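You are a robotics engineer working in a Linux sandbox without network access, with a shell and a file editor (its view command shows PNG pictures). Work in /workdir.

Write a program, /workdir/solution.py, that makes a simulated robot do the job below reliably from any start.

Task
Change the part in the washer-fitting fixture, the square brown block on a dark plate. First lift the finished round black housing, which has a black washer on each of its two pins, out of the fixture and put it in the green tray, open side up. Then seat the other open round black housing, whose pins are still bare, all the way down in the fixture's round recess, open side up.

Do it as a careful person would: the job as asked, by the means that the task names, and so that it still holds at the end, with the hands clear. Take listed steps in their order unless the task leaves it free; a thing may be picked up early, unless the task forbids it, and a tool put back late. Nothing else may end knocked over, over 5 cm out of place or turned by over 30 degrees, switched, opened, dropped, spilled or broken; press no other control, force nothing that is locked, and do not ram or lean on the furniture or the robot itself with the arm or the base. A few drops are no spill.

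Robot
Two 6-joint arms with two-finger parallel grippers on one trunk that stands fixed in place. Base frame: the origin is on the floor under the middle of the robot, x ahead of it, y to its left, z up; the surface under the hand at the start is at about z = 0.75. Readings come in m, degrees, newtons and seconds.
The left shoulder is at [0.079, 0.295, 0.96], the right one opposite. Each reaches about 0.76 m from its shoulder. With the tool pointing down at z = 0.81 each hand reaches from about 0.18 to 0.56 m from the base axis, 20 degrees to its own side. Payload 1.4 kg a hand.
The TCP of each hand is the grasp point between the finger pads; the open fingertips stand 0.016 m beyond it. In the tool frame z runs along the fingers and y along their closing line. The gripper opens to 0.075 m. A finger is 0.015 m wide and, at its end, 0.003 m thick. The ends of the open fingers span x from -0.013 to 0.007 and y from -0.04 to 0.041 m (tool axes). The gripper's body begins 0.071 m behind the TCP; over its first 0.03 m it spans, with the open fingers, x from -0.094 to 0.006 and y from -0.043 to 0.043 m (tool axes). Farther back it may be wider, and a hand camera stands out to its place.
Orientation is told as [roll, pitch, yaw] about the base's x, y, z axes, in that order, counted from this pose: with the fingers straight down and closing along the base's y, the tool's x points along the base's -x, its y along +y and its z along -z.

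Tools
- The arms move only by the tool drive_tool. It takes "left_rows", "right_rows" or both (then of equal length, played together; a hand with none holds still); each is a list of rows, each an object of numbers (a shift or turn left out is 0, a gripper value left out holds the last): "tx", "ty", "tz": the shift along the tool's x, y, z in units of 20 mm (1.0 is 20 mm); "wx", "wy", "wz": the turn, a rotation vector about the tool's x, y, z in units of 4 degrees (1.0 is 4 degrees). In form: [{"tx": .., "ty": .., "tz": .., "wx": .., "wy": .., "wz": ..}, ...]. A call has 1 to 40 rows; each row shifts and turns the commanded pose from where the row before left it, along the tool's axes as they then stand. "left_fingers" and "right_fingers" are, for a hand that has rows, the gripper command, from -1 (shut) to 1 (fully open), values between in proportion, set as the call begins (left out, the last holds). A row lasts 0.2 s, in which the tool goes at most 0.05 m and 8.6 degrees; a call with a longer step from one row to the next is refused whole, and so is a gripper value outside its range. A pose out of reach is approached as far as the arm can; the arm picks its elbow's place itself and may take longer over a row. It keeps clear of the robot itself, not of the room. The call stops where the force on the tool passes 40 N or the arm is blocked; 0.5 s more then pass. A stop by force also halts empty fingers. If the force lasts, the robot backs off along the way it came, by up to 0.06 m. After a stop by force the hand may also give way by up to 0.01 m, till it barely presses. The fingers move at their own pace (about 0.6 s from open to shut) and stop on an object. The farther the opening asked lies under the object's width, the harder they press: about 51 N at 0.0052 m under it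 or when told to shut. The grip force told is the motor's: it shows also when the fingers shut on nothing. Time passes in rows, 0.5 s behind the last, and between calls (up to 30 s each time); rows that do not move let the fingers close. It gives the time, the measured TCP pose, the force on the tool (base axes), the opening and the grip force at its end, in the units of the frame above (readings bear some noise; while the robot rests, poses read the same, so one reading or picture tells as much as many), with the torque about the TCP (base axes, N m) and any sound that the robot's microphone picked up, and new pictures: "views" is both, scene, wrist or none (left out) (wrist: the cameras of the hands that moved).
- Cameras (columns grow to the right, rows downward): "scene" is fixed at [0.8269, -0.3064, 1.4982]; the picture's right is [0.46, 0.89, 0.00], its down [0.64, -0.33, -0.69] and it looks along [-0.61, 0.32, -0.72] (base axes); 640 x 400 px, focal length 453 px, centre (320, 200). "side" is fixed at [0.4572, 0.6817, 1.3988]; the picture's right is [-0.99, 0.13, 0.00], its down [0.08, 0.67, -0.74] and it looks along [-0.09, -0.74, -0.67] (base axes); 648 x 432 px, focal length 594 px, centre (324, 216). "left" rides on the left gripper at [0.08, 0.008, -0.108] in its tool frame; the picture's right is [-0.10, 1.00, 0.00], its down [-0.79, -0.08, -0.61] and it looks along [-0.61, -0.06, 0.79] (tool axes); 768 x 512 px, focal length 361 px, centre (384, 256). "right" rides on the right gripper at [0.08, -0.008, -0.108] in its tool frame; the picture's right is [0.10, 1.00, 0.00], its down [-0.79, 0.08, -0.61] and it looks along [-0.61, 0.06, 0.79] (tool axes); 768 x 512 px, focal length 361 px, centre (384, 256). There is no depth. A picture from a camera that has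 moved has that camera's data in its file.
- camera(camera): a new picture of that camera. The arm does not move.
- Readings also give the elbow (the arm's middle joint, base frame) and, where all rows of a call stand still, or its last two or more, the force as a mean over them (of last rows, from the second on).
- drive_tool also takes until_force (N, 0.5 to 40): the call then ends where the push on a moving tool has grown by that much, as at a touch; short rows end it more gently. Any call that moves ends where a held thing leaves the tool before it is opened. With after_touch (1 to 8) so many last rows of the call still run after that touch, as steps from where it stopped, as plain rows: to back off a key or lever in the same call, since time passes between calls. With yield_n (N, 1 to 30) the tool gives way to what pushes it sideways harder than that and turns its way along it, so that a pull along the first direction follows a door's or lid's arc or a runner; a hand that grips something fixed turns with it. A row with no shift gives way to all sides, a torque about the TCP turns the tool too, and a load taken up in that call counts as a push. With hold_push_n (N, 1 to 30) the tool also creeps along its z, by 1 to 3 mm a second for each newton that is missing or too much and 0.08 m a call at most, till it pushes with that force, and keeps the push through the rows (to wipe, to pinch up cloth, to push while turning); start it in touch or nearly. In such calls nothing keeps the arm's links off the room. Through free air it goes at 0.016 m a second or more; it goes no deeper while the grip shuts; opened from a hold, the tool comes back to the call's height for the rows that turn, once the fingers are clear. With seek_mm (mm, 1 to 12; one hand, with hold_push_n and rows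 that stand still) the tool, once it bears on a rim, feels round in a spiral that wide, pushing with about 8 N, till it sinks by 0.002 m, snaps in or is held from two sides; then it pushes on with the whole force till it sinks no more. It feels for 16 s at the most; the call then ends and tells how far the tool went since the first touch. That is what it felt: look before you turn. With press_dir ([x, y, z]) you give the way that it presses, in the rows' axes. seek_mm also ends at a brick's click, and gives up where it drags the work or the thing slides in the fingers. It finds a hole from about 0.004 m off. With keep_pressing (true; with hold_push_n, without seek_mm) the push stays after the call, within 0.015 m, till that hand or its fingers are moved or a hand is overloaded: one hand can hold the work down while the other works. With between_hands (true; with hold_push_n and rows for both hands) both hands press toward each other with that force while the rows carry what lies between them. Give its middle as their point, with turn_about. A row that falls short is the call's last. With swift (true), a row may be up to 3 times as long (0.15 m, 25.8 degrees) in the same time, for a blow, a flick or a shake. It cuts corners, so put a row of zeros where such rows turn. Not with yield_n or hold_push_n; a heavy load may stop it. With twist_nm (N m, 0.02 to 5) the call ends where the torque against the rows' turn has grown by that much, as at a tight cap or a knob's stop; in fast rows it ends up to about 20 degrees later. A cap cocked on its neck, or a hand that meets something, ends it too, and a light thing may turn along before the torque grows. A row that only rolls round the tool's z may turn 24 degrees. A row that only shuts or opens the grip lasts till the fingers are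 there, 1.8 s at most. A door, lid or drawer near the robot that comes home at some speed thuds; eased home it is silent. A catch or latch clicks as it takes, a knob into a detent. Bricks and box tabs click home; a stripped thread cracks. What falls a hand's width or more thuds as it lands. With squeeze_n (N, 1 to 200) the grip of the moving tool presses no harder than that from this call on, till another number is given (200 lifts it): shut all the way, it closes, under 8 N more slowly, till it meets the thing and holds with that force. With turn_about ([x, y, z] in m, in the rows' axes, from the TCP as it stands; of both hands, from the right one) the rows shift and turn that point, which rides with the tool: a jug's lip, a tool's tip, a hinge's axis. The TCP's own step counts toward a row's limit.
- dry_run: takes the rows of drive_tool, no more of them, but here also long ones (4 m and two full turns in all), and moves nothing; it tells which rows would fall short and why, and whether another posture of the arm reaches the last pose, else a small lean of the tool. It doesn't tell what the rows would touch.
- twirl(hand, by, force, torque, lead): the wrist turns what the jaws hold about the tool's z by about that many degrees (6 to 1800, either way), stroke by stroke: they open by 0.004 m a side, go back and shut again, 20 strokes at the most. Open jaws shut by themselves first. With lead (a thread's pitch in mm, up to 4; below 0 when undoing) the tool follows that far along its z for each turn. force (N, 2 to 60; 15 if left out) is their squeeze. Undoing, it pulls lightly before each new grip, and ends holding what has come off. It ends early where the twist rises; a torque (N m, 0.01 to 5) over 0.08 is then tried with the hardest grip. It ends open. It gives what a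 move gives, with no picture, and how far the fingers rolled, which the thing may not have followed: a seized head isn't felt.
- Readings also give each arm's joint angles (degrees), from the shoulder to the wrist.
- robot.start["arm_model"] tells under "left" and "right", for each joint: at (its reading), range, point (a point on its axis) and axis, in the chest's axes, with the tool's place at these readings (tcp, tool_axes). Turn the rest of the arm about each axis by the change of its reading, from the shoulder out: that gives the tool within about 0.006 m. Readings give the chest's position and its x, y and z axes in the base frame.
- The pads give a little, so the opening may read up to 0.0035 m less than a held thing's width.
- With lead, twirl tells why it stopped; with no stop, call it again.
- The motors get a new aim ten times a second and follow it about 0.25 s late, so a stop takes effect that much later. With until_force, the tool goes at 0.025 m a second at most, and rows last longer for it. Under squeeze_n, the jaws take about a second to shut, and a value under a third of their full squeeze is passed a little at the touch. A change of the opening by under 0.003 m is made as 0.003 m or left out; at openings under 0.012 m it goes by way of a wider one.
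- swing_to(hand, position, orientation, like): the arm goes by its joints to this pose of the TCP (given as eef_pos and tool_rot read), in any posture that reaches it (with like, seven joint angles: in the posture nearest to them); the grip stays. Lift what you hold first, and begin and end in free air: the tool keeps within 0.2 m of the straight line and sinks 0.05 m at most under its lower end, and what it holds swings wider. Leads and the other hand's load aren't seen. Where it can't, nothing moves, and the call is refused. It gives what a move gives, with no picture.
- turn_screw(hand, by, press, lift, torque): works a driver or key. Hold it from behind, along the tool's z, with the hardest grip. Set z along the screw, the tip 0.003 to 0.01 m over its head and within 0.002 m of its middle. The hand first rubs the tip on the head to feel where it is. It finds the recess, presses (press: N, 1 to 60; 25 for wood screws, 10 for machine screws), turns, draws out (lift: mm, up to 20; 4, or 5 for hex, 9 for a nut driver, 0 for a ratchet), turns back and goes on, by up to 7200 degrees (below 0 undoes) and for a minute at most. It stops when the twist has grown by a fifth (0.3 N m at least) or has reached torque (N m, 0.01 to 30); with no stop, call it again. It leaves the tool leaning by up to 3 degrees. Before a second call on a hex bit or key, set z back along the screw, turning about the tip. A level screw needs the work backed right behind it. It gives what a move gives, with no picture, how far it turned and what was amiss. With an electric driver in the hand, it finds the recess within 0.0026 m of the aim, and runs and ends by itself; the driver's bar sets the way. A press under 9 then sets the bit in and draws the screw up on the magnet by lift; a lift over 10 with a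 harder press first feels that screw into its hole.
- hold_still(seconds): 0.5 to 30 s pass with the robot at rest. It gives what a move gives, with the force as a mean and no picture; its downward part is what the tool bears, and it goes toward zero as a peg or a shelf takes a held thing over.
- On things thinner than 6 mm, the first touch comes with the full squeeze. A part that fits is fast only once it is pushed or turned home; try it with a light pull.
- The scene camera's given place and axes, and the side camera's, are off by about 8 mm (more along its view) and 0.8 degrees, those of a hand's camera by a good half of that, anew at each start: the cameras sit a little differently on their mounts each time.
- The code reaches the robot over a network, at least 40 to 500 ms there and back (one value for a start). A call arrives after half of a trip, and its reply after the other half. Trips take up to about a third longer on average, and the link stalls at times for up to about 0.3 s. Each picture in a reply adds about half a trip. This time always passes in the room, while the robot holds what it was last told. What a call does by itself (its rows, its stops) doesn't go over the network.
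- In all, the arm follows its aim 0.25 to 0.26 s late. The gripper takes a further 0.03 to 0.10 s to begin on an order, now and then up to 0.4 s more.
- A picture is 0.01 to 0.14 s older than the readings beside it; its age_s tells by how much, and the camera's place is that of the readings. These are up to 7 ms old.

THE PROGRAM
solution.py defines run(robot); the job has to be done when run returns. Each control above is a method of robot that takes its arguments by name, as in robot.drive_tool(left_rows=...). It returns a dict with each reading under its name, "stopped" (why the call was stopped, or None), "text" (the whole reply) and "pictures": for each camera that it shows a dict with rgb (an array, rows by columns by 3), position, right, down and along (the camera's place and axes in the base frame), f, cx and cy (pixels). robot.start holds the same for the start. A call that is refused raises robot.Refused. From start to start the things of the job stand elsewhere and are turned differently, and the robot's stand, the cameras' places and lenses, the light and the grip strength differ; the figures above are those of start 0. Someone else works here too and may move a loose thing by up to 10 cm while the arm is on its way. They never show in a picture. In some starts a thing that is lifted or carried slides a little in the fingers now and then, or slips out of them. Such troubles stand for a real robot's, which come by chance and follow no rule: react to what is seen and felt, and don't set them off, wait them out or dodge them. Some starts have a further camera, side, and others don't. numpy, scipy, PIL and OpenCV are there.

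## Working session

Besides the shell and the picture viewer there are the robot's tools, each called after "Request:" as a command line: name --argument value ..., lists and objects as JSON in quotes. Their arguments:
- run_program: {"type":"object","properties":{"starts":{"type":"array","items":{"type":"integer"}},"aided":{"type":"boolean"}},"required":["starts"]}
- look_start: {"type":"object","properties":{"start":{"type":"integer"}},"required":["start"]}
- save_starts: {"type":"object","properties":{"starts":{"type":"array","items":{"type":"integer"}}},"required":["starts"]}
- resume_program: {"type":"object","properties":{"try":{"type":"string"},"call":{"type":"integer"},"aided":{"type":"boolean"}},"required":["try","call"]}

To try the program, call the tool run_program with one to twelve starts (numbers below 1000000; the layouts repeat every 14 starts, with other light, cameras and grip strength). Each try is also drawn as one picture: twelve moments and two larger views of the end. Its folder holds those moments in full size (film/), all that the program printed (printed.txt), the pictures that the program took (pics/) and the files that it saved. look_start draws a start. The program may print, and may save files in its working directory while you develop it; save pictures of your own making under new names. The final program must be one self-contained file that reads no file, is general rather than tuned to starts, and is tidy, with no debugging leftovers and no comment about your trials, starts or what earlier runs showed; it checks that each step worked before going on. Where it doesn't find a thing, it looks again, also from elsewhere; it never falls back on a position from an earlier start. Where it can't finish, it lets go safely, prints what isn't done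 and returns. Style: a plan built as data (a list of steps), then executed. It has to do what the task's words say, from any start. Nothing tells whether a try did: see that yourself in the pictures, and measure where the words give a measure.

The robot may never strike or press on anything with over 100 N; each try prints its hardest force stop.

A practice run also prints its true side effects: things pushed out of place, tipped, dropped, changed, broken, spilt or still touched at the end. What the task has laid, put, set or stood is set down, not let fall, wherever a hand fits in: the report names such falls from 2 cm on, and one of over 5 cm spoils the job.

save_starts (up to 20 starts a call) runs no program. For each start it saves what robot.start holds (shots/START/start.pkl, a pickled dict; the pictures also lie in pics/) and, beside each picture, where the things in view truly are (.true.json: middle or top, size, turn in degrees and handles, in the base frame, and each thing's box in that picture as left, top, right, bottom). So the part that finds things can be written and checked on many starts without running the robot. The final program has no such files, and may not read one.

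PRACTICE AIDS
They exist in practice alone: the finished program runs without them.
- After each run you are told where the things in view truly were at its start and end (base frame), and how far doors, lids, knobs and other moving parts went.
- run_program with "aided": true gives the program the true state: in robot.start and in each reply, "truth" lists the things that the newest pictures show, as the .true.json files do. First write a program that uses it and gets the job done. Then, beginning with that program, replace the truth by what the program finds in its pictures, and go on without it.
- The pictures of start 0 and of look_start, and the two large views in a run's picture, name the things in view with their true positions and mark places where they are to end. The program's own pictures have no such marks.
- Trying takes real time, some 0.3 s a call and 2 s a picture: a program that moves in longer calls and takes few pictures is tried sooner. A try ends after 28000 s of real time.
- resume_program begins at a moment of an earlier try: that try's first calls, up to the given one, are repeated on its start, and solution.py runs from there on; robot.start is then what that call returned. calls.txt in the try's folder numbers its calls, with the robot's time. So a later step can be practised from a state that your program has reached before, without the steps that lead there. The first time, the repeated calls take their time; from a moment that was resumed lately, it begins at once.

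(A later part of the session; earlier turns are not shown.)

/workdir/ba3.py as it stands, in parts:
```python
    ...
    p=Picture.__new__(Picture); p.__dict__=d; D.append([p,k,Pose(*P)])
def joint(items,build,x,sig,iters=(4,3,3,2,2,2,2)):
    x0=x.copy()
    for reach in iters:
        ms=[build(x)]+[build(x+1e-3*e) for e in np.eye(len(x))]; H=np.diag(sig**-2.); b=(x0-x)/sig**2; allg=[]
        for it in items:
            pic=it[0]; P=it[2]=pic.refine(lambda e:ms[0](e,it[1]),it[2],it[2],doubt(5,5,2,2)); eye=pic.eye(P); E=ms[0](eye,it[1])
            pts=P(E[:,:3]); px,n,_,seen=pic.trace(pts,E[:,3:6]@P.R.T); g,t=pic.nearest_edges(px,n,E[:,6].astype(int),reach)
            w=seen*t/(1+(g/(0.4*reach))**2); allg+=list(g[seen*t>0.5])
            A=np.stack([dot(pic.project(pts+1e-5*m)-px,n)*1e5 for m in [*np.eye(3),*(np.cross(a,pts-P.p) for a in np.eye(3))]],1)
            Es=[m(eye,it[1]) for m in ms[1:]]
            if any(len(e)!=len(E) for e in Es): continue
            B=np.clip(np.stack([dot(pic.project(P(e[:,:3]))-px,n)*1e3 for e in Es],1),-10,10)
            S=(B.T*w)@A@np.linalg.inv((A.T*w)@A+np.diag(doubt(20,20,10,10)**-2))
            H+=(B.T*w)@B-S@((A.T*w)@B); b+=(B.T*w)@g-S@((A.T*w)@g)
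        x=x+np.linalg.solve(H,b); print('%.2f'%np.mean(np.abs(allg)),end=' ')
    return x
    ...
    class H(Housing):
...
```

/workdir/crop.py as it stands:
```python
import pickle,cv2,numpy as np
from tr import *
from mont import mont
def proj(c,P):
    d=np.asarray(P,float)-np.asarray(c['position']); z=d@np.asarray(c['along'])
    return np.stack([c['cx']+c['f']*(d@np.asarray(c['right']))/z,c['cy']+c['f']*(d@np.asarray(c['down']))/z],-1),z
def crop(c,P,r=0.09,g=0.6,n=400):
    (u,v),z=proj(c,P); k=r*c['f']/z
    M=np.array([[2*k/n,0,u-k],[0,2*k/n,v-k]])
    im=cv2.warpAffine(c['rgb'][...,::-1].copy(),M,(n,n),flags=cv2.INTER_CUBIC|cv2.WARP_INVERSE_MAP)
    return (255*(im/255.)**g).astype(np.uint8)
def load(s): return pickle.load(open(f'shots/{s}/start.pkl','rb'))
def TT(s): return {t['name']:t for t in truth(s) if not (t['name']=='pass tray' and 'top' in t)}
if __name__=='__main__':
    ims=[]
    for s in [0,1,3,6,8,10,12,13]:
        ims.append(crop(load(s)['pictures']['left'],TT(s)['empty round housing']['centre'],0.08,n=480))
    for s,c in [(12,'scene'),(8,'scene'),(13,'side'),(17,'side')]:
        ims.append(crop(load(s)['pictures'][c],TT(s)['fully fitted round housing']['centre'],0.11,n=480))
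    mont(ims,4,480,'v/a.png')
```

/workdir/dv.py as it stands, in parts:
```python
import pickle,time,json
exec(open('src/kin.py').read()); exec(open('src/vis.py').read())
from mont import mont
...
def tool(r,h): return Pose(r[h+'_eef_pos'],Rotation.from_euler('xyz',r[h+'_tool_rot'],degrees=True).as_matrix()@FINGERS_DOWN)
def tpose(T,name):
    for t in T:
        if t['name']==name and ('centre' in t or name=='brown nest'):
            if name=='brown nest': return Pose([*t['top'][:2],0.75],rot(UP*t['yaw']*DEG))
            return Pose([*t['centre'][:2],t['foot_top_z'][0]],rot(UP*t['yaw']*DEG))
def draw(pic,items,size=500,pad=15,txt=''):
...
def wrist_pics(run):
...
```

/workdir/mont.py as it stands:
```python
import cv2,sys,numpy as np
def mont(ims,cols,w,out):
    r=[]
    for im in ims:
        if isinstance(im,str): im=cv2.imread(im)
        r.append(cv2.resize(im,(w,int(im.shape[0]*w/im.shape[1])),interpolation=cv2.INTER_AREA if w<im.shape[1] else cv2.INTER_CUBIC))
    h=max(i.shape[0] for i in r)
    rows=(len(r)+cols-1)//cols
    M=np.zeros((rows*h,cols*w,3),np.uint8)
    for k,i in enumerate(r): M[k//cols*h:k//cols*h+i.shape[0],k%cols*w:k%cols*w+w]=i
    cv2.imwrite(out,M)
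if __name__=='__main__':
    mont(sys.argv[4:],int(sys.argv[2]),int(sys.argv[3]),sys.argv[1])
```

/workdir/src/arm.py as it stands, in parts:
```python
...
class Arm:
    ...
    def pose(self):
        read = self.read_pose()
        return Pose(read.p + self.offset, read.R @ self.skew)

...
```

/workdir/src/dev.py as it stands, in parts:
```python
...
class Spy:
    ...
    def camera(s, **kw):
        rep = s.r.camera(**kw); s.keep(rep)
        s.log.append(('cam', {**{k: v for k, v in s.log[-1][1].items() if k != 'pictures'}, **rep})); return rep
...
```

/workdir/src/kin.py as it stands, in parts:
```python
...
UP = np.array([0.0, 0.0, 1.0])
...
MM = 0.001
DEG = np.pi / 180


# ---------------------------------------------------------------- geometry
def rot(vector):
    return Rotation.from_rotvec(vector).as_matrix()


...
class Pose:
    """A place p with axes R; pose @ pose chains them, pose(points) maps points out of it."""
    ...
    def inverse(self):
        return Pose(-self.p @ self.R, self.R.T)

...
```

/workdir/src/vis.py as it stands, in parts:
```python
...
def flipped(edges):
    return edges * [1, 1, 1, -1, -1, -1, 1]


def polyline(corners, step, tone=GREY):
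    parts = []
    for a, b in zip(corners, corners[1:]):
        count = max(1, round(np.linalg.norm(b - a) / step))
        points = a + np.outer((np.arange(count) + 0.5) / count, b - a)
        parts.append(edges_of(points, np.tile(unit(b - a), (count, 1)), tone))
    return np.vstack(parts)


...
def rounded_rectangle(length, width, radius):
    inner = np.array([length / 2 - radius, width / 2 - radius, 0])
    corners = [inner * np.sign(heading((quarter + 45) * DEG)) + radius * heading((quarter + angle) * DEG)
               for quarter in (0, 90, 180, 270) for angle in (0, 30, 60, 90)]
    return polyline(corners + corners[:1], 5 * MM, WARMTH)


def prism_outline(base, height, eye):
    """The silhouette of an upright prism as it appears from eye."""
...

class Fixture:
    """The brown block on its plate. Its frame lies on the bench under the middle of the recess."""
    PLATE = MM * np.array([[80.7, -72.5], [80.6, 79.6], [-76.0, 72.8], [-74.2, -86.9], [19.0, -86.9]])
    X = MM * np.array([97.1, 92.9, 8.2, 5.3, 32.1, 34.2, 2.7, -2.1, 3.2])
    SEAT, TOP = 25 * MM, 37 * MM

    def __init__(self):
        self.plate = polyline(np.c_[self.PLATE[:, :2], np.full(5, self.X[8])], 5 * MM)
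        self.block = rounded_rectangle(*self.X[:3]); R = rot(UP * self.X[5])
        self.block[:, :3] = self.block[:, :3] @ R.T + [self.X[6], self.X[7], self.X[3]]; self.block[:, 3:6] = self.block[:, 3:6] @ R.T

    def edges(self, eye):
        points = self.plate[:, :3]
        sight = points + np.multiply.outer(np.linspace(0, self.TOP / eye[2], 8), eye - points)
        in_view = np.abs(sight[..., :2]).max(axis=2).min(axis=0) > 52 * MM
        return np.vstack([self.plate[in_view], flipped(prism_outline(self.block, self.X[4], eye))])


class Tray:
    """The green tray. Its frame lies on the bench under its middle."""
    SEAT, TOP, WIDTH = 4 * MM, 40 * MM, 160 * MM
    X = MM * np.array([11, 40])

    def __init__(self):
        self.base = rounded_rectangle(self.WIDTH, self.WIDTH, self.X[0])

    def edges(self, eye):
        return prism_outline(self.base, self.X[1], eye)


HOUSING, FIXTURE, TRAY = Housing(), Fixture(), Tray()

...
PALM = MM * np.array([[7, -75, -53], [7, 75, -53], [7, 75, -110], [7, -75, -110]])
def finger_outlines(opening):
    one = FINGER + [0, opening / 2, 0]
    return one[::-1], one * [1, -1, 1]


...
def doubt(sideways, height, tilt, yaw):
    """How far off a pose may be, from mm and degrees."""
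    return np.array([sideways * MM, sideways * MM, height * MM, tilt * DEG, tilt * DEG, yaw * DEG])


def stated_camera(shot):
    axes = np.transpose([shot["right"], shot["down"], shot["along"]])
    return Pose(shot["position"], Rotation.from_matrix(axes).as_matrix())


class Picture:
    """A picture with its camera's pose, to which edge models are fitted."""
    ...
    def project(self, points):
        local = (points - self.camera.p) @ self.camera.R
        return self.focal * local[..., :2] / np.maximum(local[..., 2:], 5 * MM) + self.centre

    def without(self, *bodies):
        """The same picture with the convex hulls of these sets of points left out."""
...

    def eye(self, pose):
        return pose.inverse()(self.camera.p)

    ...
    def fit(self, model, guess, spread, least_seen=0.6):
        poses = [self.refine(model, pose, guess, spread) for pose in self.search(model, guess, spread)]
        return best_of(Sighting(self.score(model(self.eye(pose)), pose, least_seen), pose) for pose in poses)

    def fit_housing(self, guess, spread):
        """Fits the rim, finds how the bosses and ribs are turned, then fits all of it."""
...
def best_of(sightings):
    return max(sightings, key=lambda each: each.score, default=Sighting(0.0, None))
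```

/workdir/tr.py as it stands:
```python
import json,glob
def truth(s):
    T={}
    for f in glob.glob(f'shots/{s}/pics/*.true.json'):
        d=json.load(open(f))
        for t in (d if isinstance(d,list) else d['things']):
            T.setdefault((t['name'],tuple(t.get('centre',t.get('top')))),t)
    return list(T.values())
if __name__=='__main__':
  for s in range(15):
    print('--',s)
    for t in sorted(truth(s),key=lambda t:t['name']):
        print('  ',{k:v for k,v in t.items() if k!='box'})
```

```bash
cd /workdir && cat > t7.py <<'E'
from dv import *
from crop import load,TT
ims=[]
g=wrist_pics('006_start10')
for i in (24,28,34):
    pic,r,T=g(i); G=tpose(r['truth'],'pass tray'); H=tpose(r['truth'],'fully fitted round housing'); s,P=pic.fit_housing(H,doubt(12,8,4,1))
    sc,Q=pic.without(P(HOUSING.hull)).fit(TRAY.edges,G,doubt(12,8,3,3),0.3); ims.append(draw(pic,[(TRAY.edges,Q),(HOUSING.edges,P)],600,txt='%.2f %.2f'%(sc,s))); print((Q.inverse()@P).p*1000,(G.inverse()@H).p*1000)
for s in (1,3,4):
    pic=Picture(load(s)['pictures']['right']); G=tpose(list(TT(s).values()),'pass tray'); sc,Q=pic.fit(TRAY.edges,G,doubt(15,8,3,3)); ims.append(draw(pic,[(TRAY.edges,Q)],600,txt='%.2f'%sc))
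mont(ims,3,600,'v/a.png')
E
python3 t7.py
```

```text
[ 7.1 -3.4 74.7] [ 1. -3. 70.]
[ 1.7 -6.7 13.7] [-0.9 -5.6  8. ]
[-2.9  2.4  9.1] [-3.4  1.3  4. ]
```

View /workdir/v/a.png

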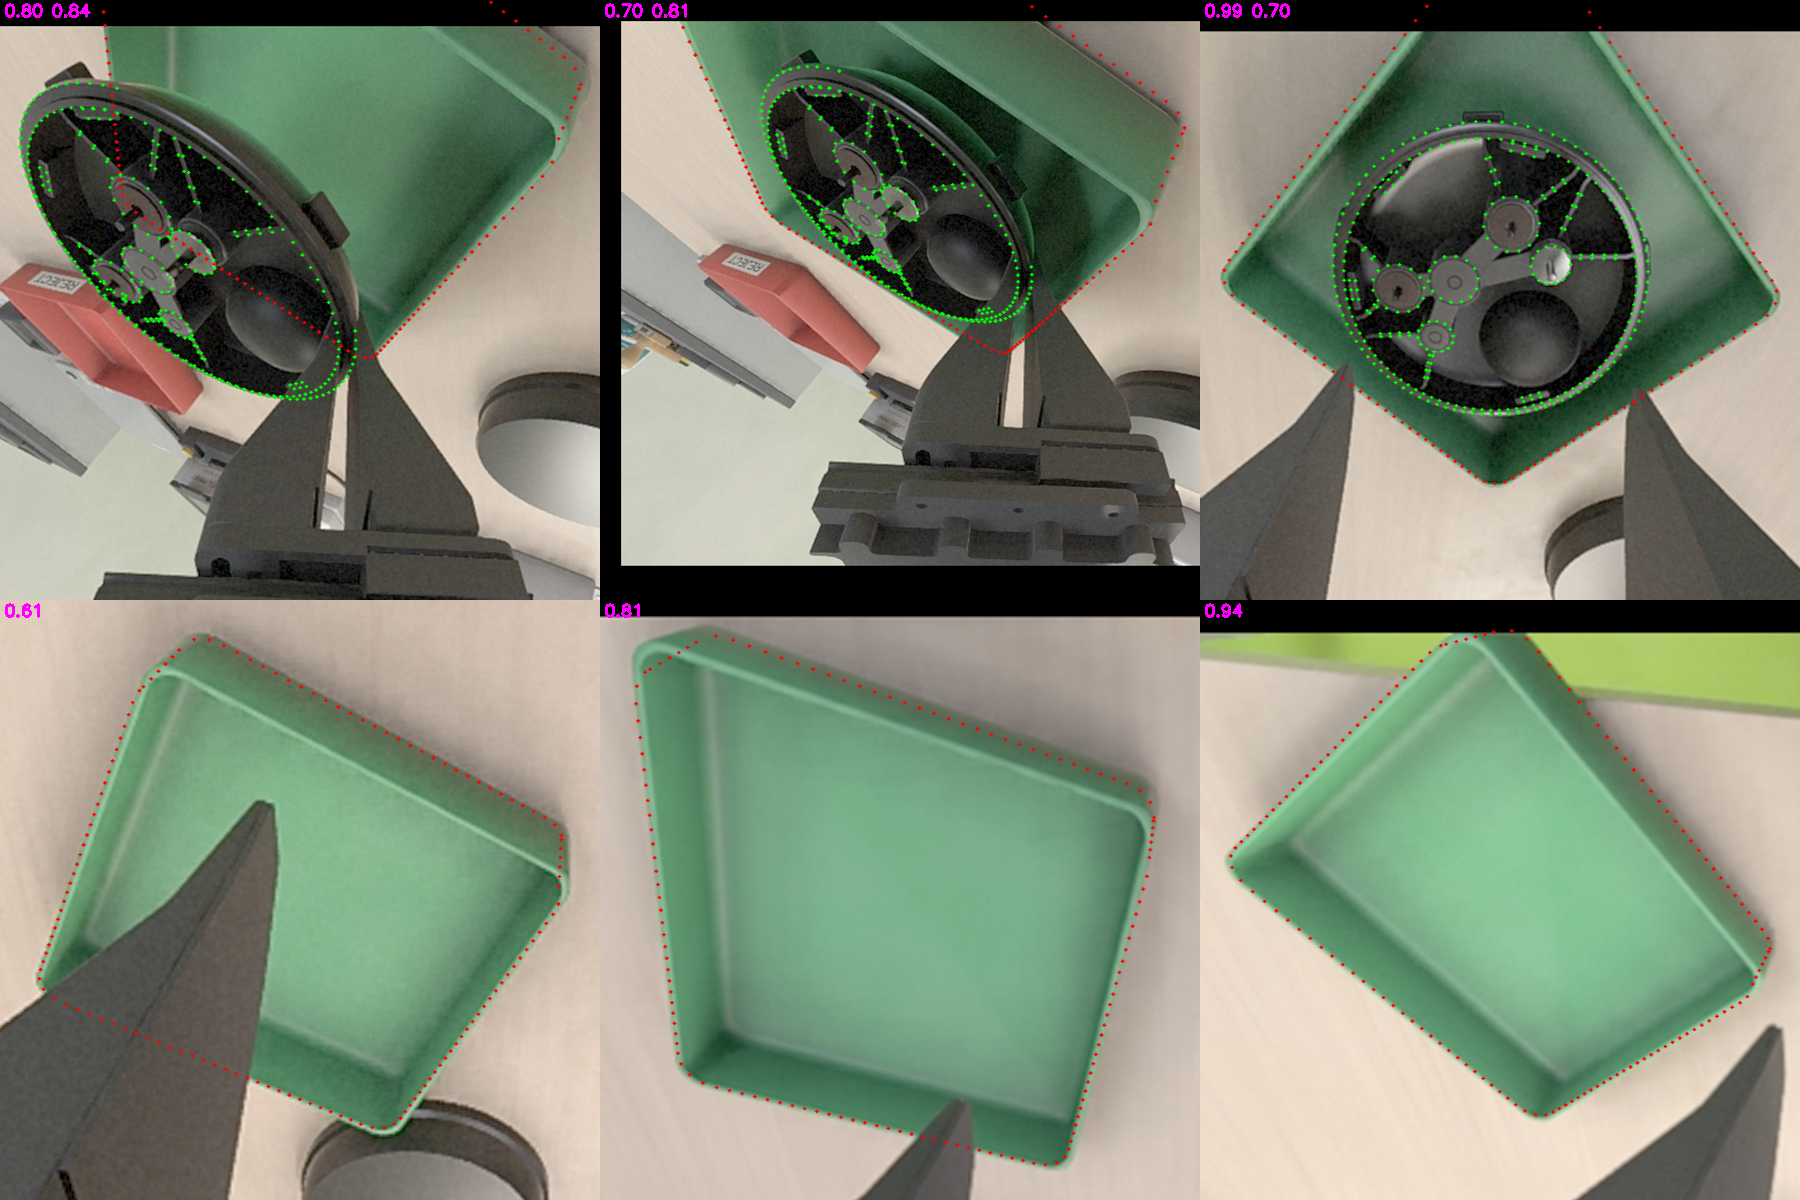

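```bash
cd /workdir && cat > t8.py <<'E'
from dv import *
from crop import load,TT
t=open('ba3.py').read(); exec(t[t.index('def joint'):t.index('def bh')])
D=[]
g=wrist_pics('006_start10')
for i in (24,26,28,34,52):
    pic,r,T=g(i); G=tpose(r['truth'],'pass tray'); H=tpose(r['truth'],'fully fitted round housing'); s,P=pic.fit_housing(H,doubt(12,8,4,1))
    pic=pic.without(P(HOUSING.hull)); sc,Q=pic.fit(TRAY.edges,P@H.inverse()@G,doubt(4,4,1,1),0.3); pic.distances=None; D.append([pic,'t',Q,P,G.inverse()@H])
for s in range(20):
    st=load(s); pic=Picture(st['pictures']['right']); G=tpose(list(TT(s).values()),'pass tray'); u=pic.project(G.p)
    if not(70<u[0]<700 and 50<u[1]<330): continue
    pic=pic.without(*[tool(st,'right')(o) for o in finger_outlines(0.075)])
    sc,Q=pic.fit(TRAY.edges,G,doubt(15,8,3,3)); pic.distances=None; D.append([pic,'t',Q,G])
def bt(x):
    y=x*MM
    def m(e,k):
        b=rounded_rectangle(0.16,0.16,y[0]); E=prism_outline(b,y[1],e)
        E[:,:2]*=(1-(1-E[:,2:3]/y[1])*y[2]/0.16)*[1,1+y[3]/0.16]
        return E
    return m
x=joint(D,bt,np.array([11,40,0,0.]),np.array([5,5,5,5.]),(8,8,7,6,5,4,3,3,3,2,2)); print(x)
for d in D[:5]: print((d[2].inverse()@d[3]).p*1000,d[4].p*1000)
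print(np.array([np.linalg.norm(d[2].p-d[0].camera.p)/np.linalg.norm(d[3].p-d[0].camera.p) for d in D[5:]])*100)
E
python3 t8.py
```

```text
0.57 0.66 0.41 0.38 0.34 0.30 0.27 0.27 0.26 0.22 0.22 [ 8.9 31.9  1.9 -0.7]
[ 7.5  0.1 71.3] [ 1. -3. 70.]
[ 1.2 -5.5 39.4] [-0.9 -5.6 37. ]
[ 4.3 -6.7 15.6] [-0.9 -5.6  8. ]
[-3.1  2.2  0.6] [-3.4  1.3  4. ]
[-3.2  2.2  0.5] [-3.4  1.3  4. ]
[ 97.5  99.4 100.6  99.4  98.7  99.8  98.5  99.1 101.   99.8 100.3  96.5  98.3  99.5 100.2  96.7  99.   97.9 102.3  97.9]
```

```bash
cd /workdir && python3 - <<'E'
s=open('src/vis.py').read()
a=s.index('class Fixture:'); b=s.index('HOUSING, FIXTURE, TRAY')
s=s[:a]+'''class Fixture:
    """The brown block on its plate. Its frame lies on the bench under the middle of the recess."""
    SEAT, TOP = 25 * MM, 37 * MM

    def __init__(self):
        corners = [[80.7, -72.5], [80.6, 79.6], [-76, 72.8], [-74.2, -86.9], [19, -86.9]]
        self.plate = polyline(MM * np.c_[corners, np.full(5, 3.2)], 5 * MM)
        self.block = placed(rounded_rectangle(97.1 * MM, 92.9 * MM, 8.2 * MM),
                            Pose(MM * np.array([2.7, -2.1, 5.3]), rot(2 * DEG * UP)))

    def edges(self, eye):
        points = self.plate[:, :3]
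        sight = points + np.multiply.outer(np.linspace(0, self.TOP / eye[2], 8), eye - points)
        in_view = np.abs(sight[..., :2]).max(axis=2).min(axis=0) > 52 * MM
        return np.vstack([self.plate[in_view], flipped(prism_outline(self.block, 32.1 * MM, eye))])


class Tray:
    """The green tray. Its frame lies on the bench under its middle."""
    SEAT, TOP = 4 * MM, 40 * MM

    def __init__(self):
        self.base = placed(rounded_rectangle(159 * MM, 159 * MM, 9 * MM), Pose(2 * MM * UP))

    def edges(self, eye):
        return prism_outline(self.base, 32 * MM, eye)


'''+s[b:]
s=s.replace('''def polyline(''','''def placed(edges, pose):
    return np.column_stack([pose(edges[:, :3]), edges[:, 3:6] @ pose.R.T, edges[:, 6]])


def polyline(''',1)
s=s.replace('''    def eye(self, pose):''','''    def spots(self, has_colour):
        """Places on the bench over which the picture mostly has a colour, taken relative to the bench's own."""
        x, y = np.meshgrid(np.arange(0.14, 0.72, 5 * MM), np.arange(-0.58, 0.58, 5 * MM))
        places = np.dstack([x, y, np.full_like(x, BENCH)])
        pixels = self.project(places + 30 * MM * UP).astype(np.float32)
        seen = cv2.remap(self.clear, pixels, None, cv2.INTER_NEAREST) > 0
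        if not seen.any():
            return
        view = cv2.remap(self.rgb, pixels, None, cv2.INTER_LINEAR) + 5
        bench = np.median(view[seen & (view[..., 0] >= np.median(view[seen, 0]))], axis=0)
        coloured = (has_colour(*cv2.split(view / bench)) & seen).astype(float)
        merit = ndimage.gaussian_filter(coloured, 7, mode="constant")
        merit[ndimage.uniform_filter(coloured, 17, mode="constant") < 0.65] = 0
        while merit.any():
            place = places.reshape(-1, 3)[merit.argmax()]
            merit[np.linalg.norm(places - place, axis=2) < 45 * MM] = 0
            yield place

    def eye(self, pose):''')
s=s.replace('''def stated_camera''','''def is_dark(red, green, blue):
    return np.maximum(red, green) < 0.5


def is_green(red, green, blue):
    return (green > 1.25 * red) & (blue > red) & (green > blue)


def stated_camera''')
open('src/vis.py','w').write(s)
k=open('src/kin.py').read().replace("DEG = np.pi / 180\n","DEG = np.pi / 180\nBENCH = 0.75\n"); open('src/kin.py','w').write(k)
E
cat > t9.py <<'E'
from dv import *
from crop import load,TT
import sys
for s in range(int(sys.argv[1]),20,2):
    st=load(s); TL=list(TT(s).values()); o='%2d'%s
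    for c in ('scene','side','left','right'):
        t=time.time(); pic=Picture(st['pictures'][c]); hand=c in('left','right')
        if hand: pic=pic.without(tool(st,c)(PALM),*[tool(st,c)(o) for o in finger_outlines(0.075)])
        S=[pic.fit_housing(Pose(p+0.01*UP),doubt(20,15,4 if hand else 1.5,1)) for p in pic.spots(is_dark)]
        B={'e':0,'f':0,'x':0}
        for sc,P in S:
            k='x'
            for n in ('empty round housing','fully fitted round housing'):
                if np.linalg.norm(tpose(TL,n).p-P.p)<(0.07 if hand else 0.045): k=n[0]
            B[k]=max(B[k],sc)
        sc,P=best_of(pic.fit(TRAY.edges,Pose(p),doubt(15,8,3 if hand else 1,30)) for p in list(pic.spots(is_green))[:1])
        o+=' | %s n%2d e%2d f%2d x%2d T%2d/%2d %2ds'%(c[:2],len(S),*[100*B[k] for k in 'efx'],100*sc,1000*np.linalg.norm(P.p-tpose(TL,'pass tray').p) if P else 0,time.time()-t)
    print(o,flush=True)
E
export OMP_NUM_THREADS=1 OPENBLAS_NUM_THREADS=1; (python3 t9.py 0 > /tmp/a0 & python3 t9.py 1 > /tmp/a1; wait); sort -n /tmp/a0 /tmp/a1
```

```text
 0 | sc n18 e69 f68 x42 T86/17  9s | si n73 e81 f77 x48 T24/46 34s | le n 4 e83 f38 x48 T 0/ 0  2s | ri n 8 e85 f51 x43 T73/17  4s
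 1 | sc n22 e72 f69 x18 T98/15 10s | si n33 e78 f70 x50 T97/14 15s | le n 7 e77 f46 x27 T96/29  4s | ri n 1 e 0 f 0 x29 T71/22  1s
 2 | sc n14 e74 f67 x14 T95/13  7s | si n36 e70 f71 x48 T93/15 16s | le n 9 e78 f64 x20 T92/24  4s | ri n 4 e 0 f68 x44 T82/ 9  2s
 3 | sc n19 e78 f71 x15 T94/13 10s | si n24 e78 f66 x48 T98/32 12s | le n15 e73 f69 x26 T98/20  7s | ri n 5 e71 f66 x38 T87/26  3s
 4 | sc n19 e77 f73 x18 T95/20  9s | si n36 e68 f68 x44 T83/16 16s | le n 5 e87 f50 x24 T 0/ 0  2s | ri n21 e76 f71 x33 T98/14  9s
 5 | sc n32 e72 f71 x33 T97/12 15s | si n49 e81 f71 x48 T86/ 6 23s | le n 7 e86 f32 x44 T98/16  4s | ri n 4 e68 f55 x 0 T96/ 9  2s
 6 | sc n31 e73 f67 x33 T98/ 7 14s | si n50 e77 f72 x48 T88/ 7 24s | le n13 e86 f31 x43 T 0/ 0  6s | ri n 2 e 0 f24 x30 T79/16  1s
 7 | sc n24 e73 f69 x32 T97/30 11s | si n28 e71 f70 x44 T94/ 8 12s | le n 8 e82 f73 x40 T30/56  4s | ri n15 e78 f70 x21 T67/20  7s
 8 | sc n22 e75 f75 x39 T96/28 10s | si n26 e81 f75 x46 T88/12 13s | le n13 e77 f43 x34 T43/61  6s | ri n 2 e 0 f21 x43 T96/16  1s
 9 | sc n19 e73 f70 x20 T98/10 10s | si n65 e77 f72 x51 T72/27 31s | le n10 e61 f32 x21 T91/45  4s | ri n 6 e83 f36 x 0 T75/ 6  3s
10 | sc n24 e73 f72 x47 T96/21 11s | si n35 e69 f66 x48 T95/33 16s | le n12 e82 f66 x39 T24/55  6s | ri n 8 e64 f 0 x31 T65/23  3s
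11 | sc n24 e71 f64 x25 T87/12 12s | si n38 e73 f55 x42 T92/16 17s | le n 4 e88 f 0 x41 T 0/ 0  1s | ri n 4 e58 f42 x41 T84/36  2s
12 | sc n22 e77 f77 x37 T94/14 10s | si n52 e75 f76 x48 T96/21 22s | le n 4 e 0 f43 x26 T71/30  2s | ri n 9 e87 f27 x26 T80/11  4s
13 | sc n35 e71 f74 x43 T94/14 16s | si n67 e79 f73 x47 T94/22 29s | le n 8 e82 f32 x27 T96/11  4s | ri n 4 e 0 f49 x26 T96/ 2  2s
14 | sc n22 e74 f69 x29 T89/ 2 10s | si n59 e76 f66 x46 T65/15 26s | le n 8 e87 f79 x19 T93/17  4s | ri n21 e83 f25 x42 T75/ 8 10s
15 | sc n57 e78 f69 x50 T96/18 25s | si n43 e68 f66 x47 T97/12 20s | le n 4 e79 f28 x27 T86/32  2s | ri n 1 e 0 f 0 x30 T86/24  0s
16 | sc n75 e 0 f69 x69 T98/34 32s | si n35 e75 f75 x38 T96/22 14s | le n 5 e87 f19 x28 T 0/ 0  2s | ri n 8 e76 f51 x44 T75/10  4s
17 | sc n19 e75 f74 x12 T96/ 8  8s | si n25 e82 f79 x36 T87/10 11s | le n13 e80 f74 x28 T98/18  6s | ri n 7 e84 f81 x40 T73/23  3s
18 | sc n35 e68 f73 x48 T85/21 16s | si n89 e57 f55 x54 T86/20 38s | le n 6 e82 f44 x21 T 0/78  3s | ri n 2 e55 f 0 x26 T75/ 5  1s
19 | sc n27 e70 f67 x28 T96/29 12s | si n51 e82 f74 x47 T93/ 6 24s | le n 3 e78 f 0 x36 T97/ 6  1s | ri n 7 e61 f45 x 0 T96/ 8  3s
```

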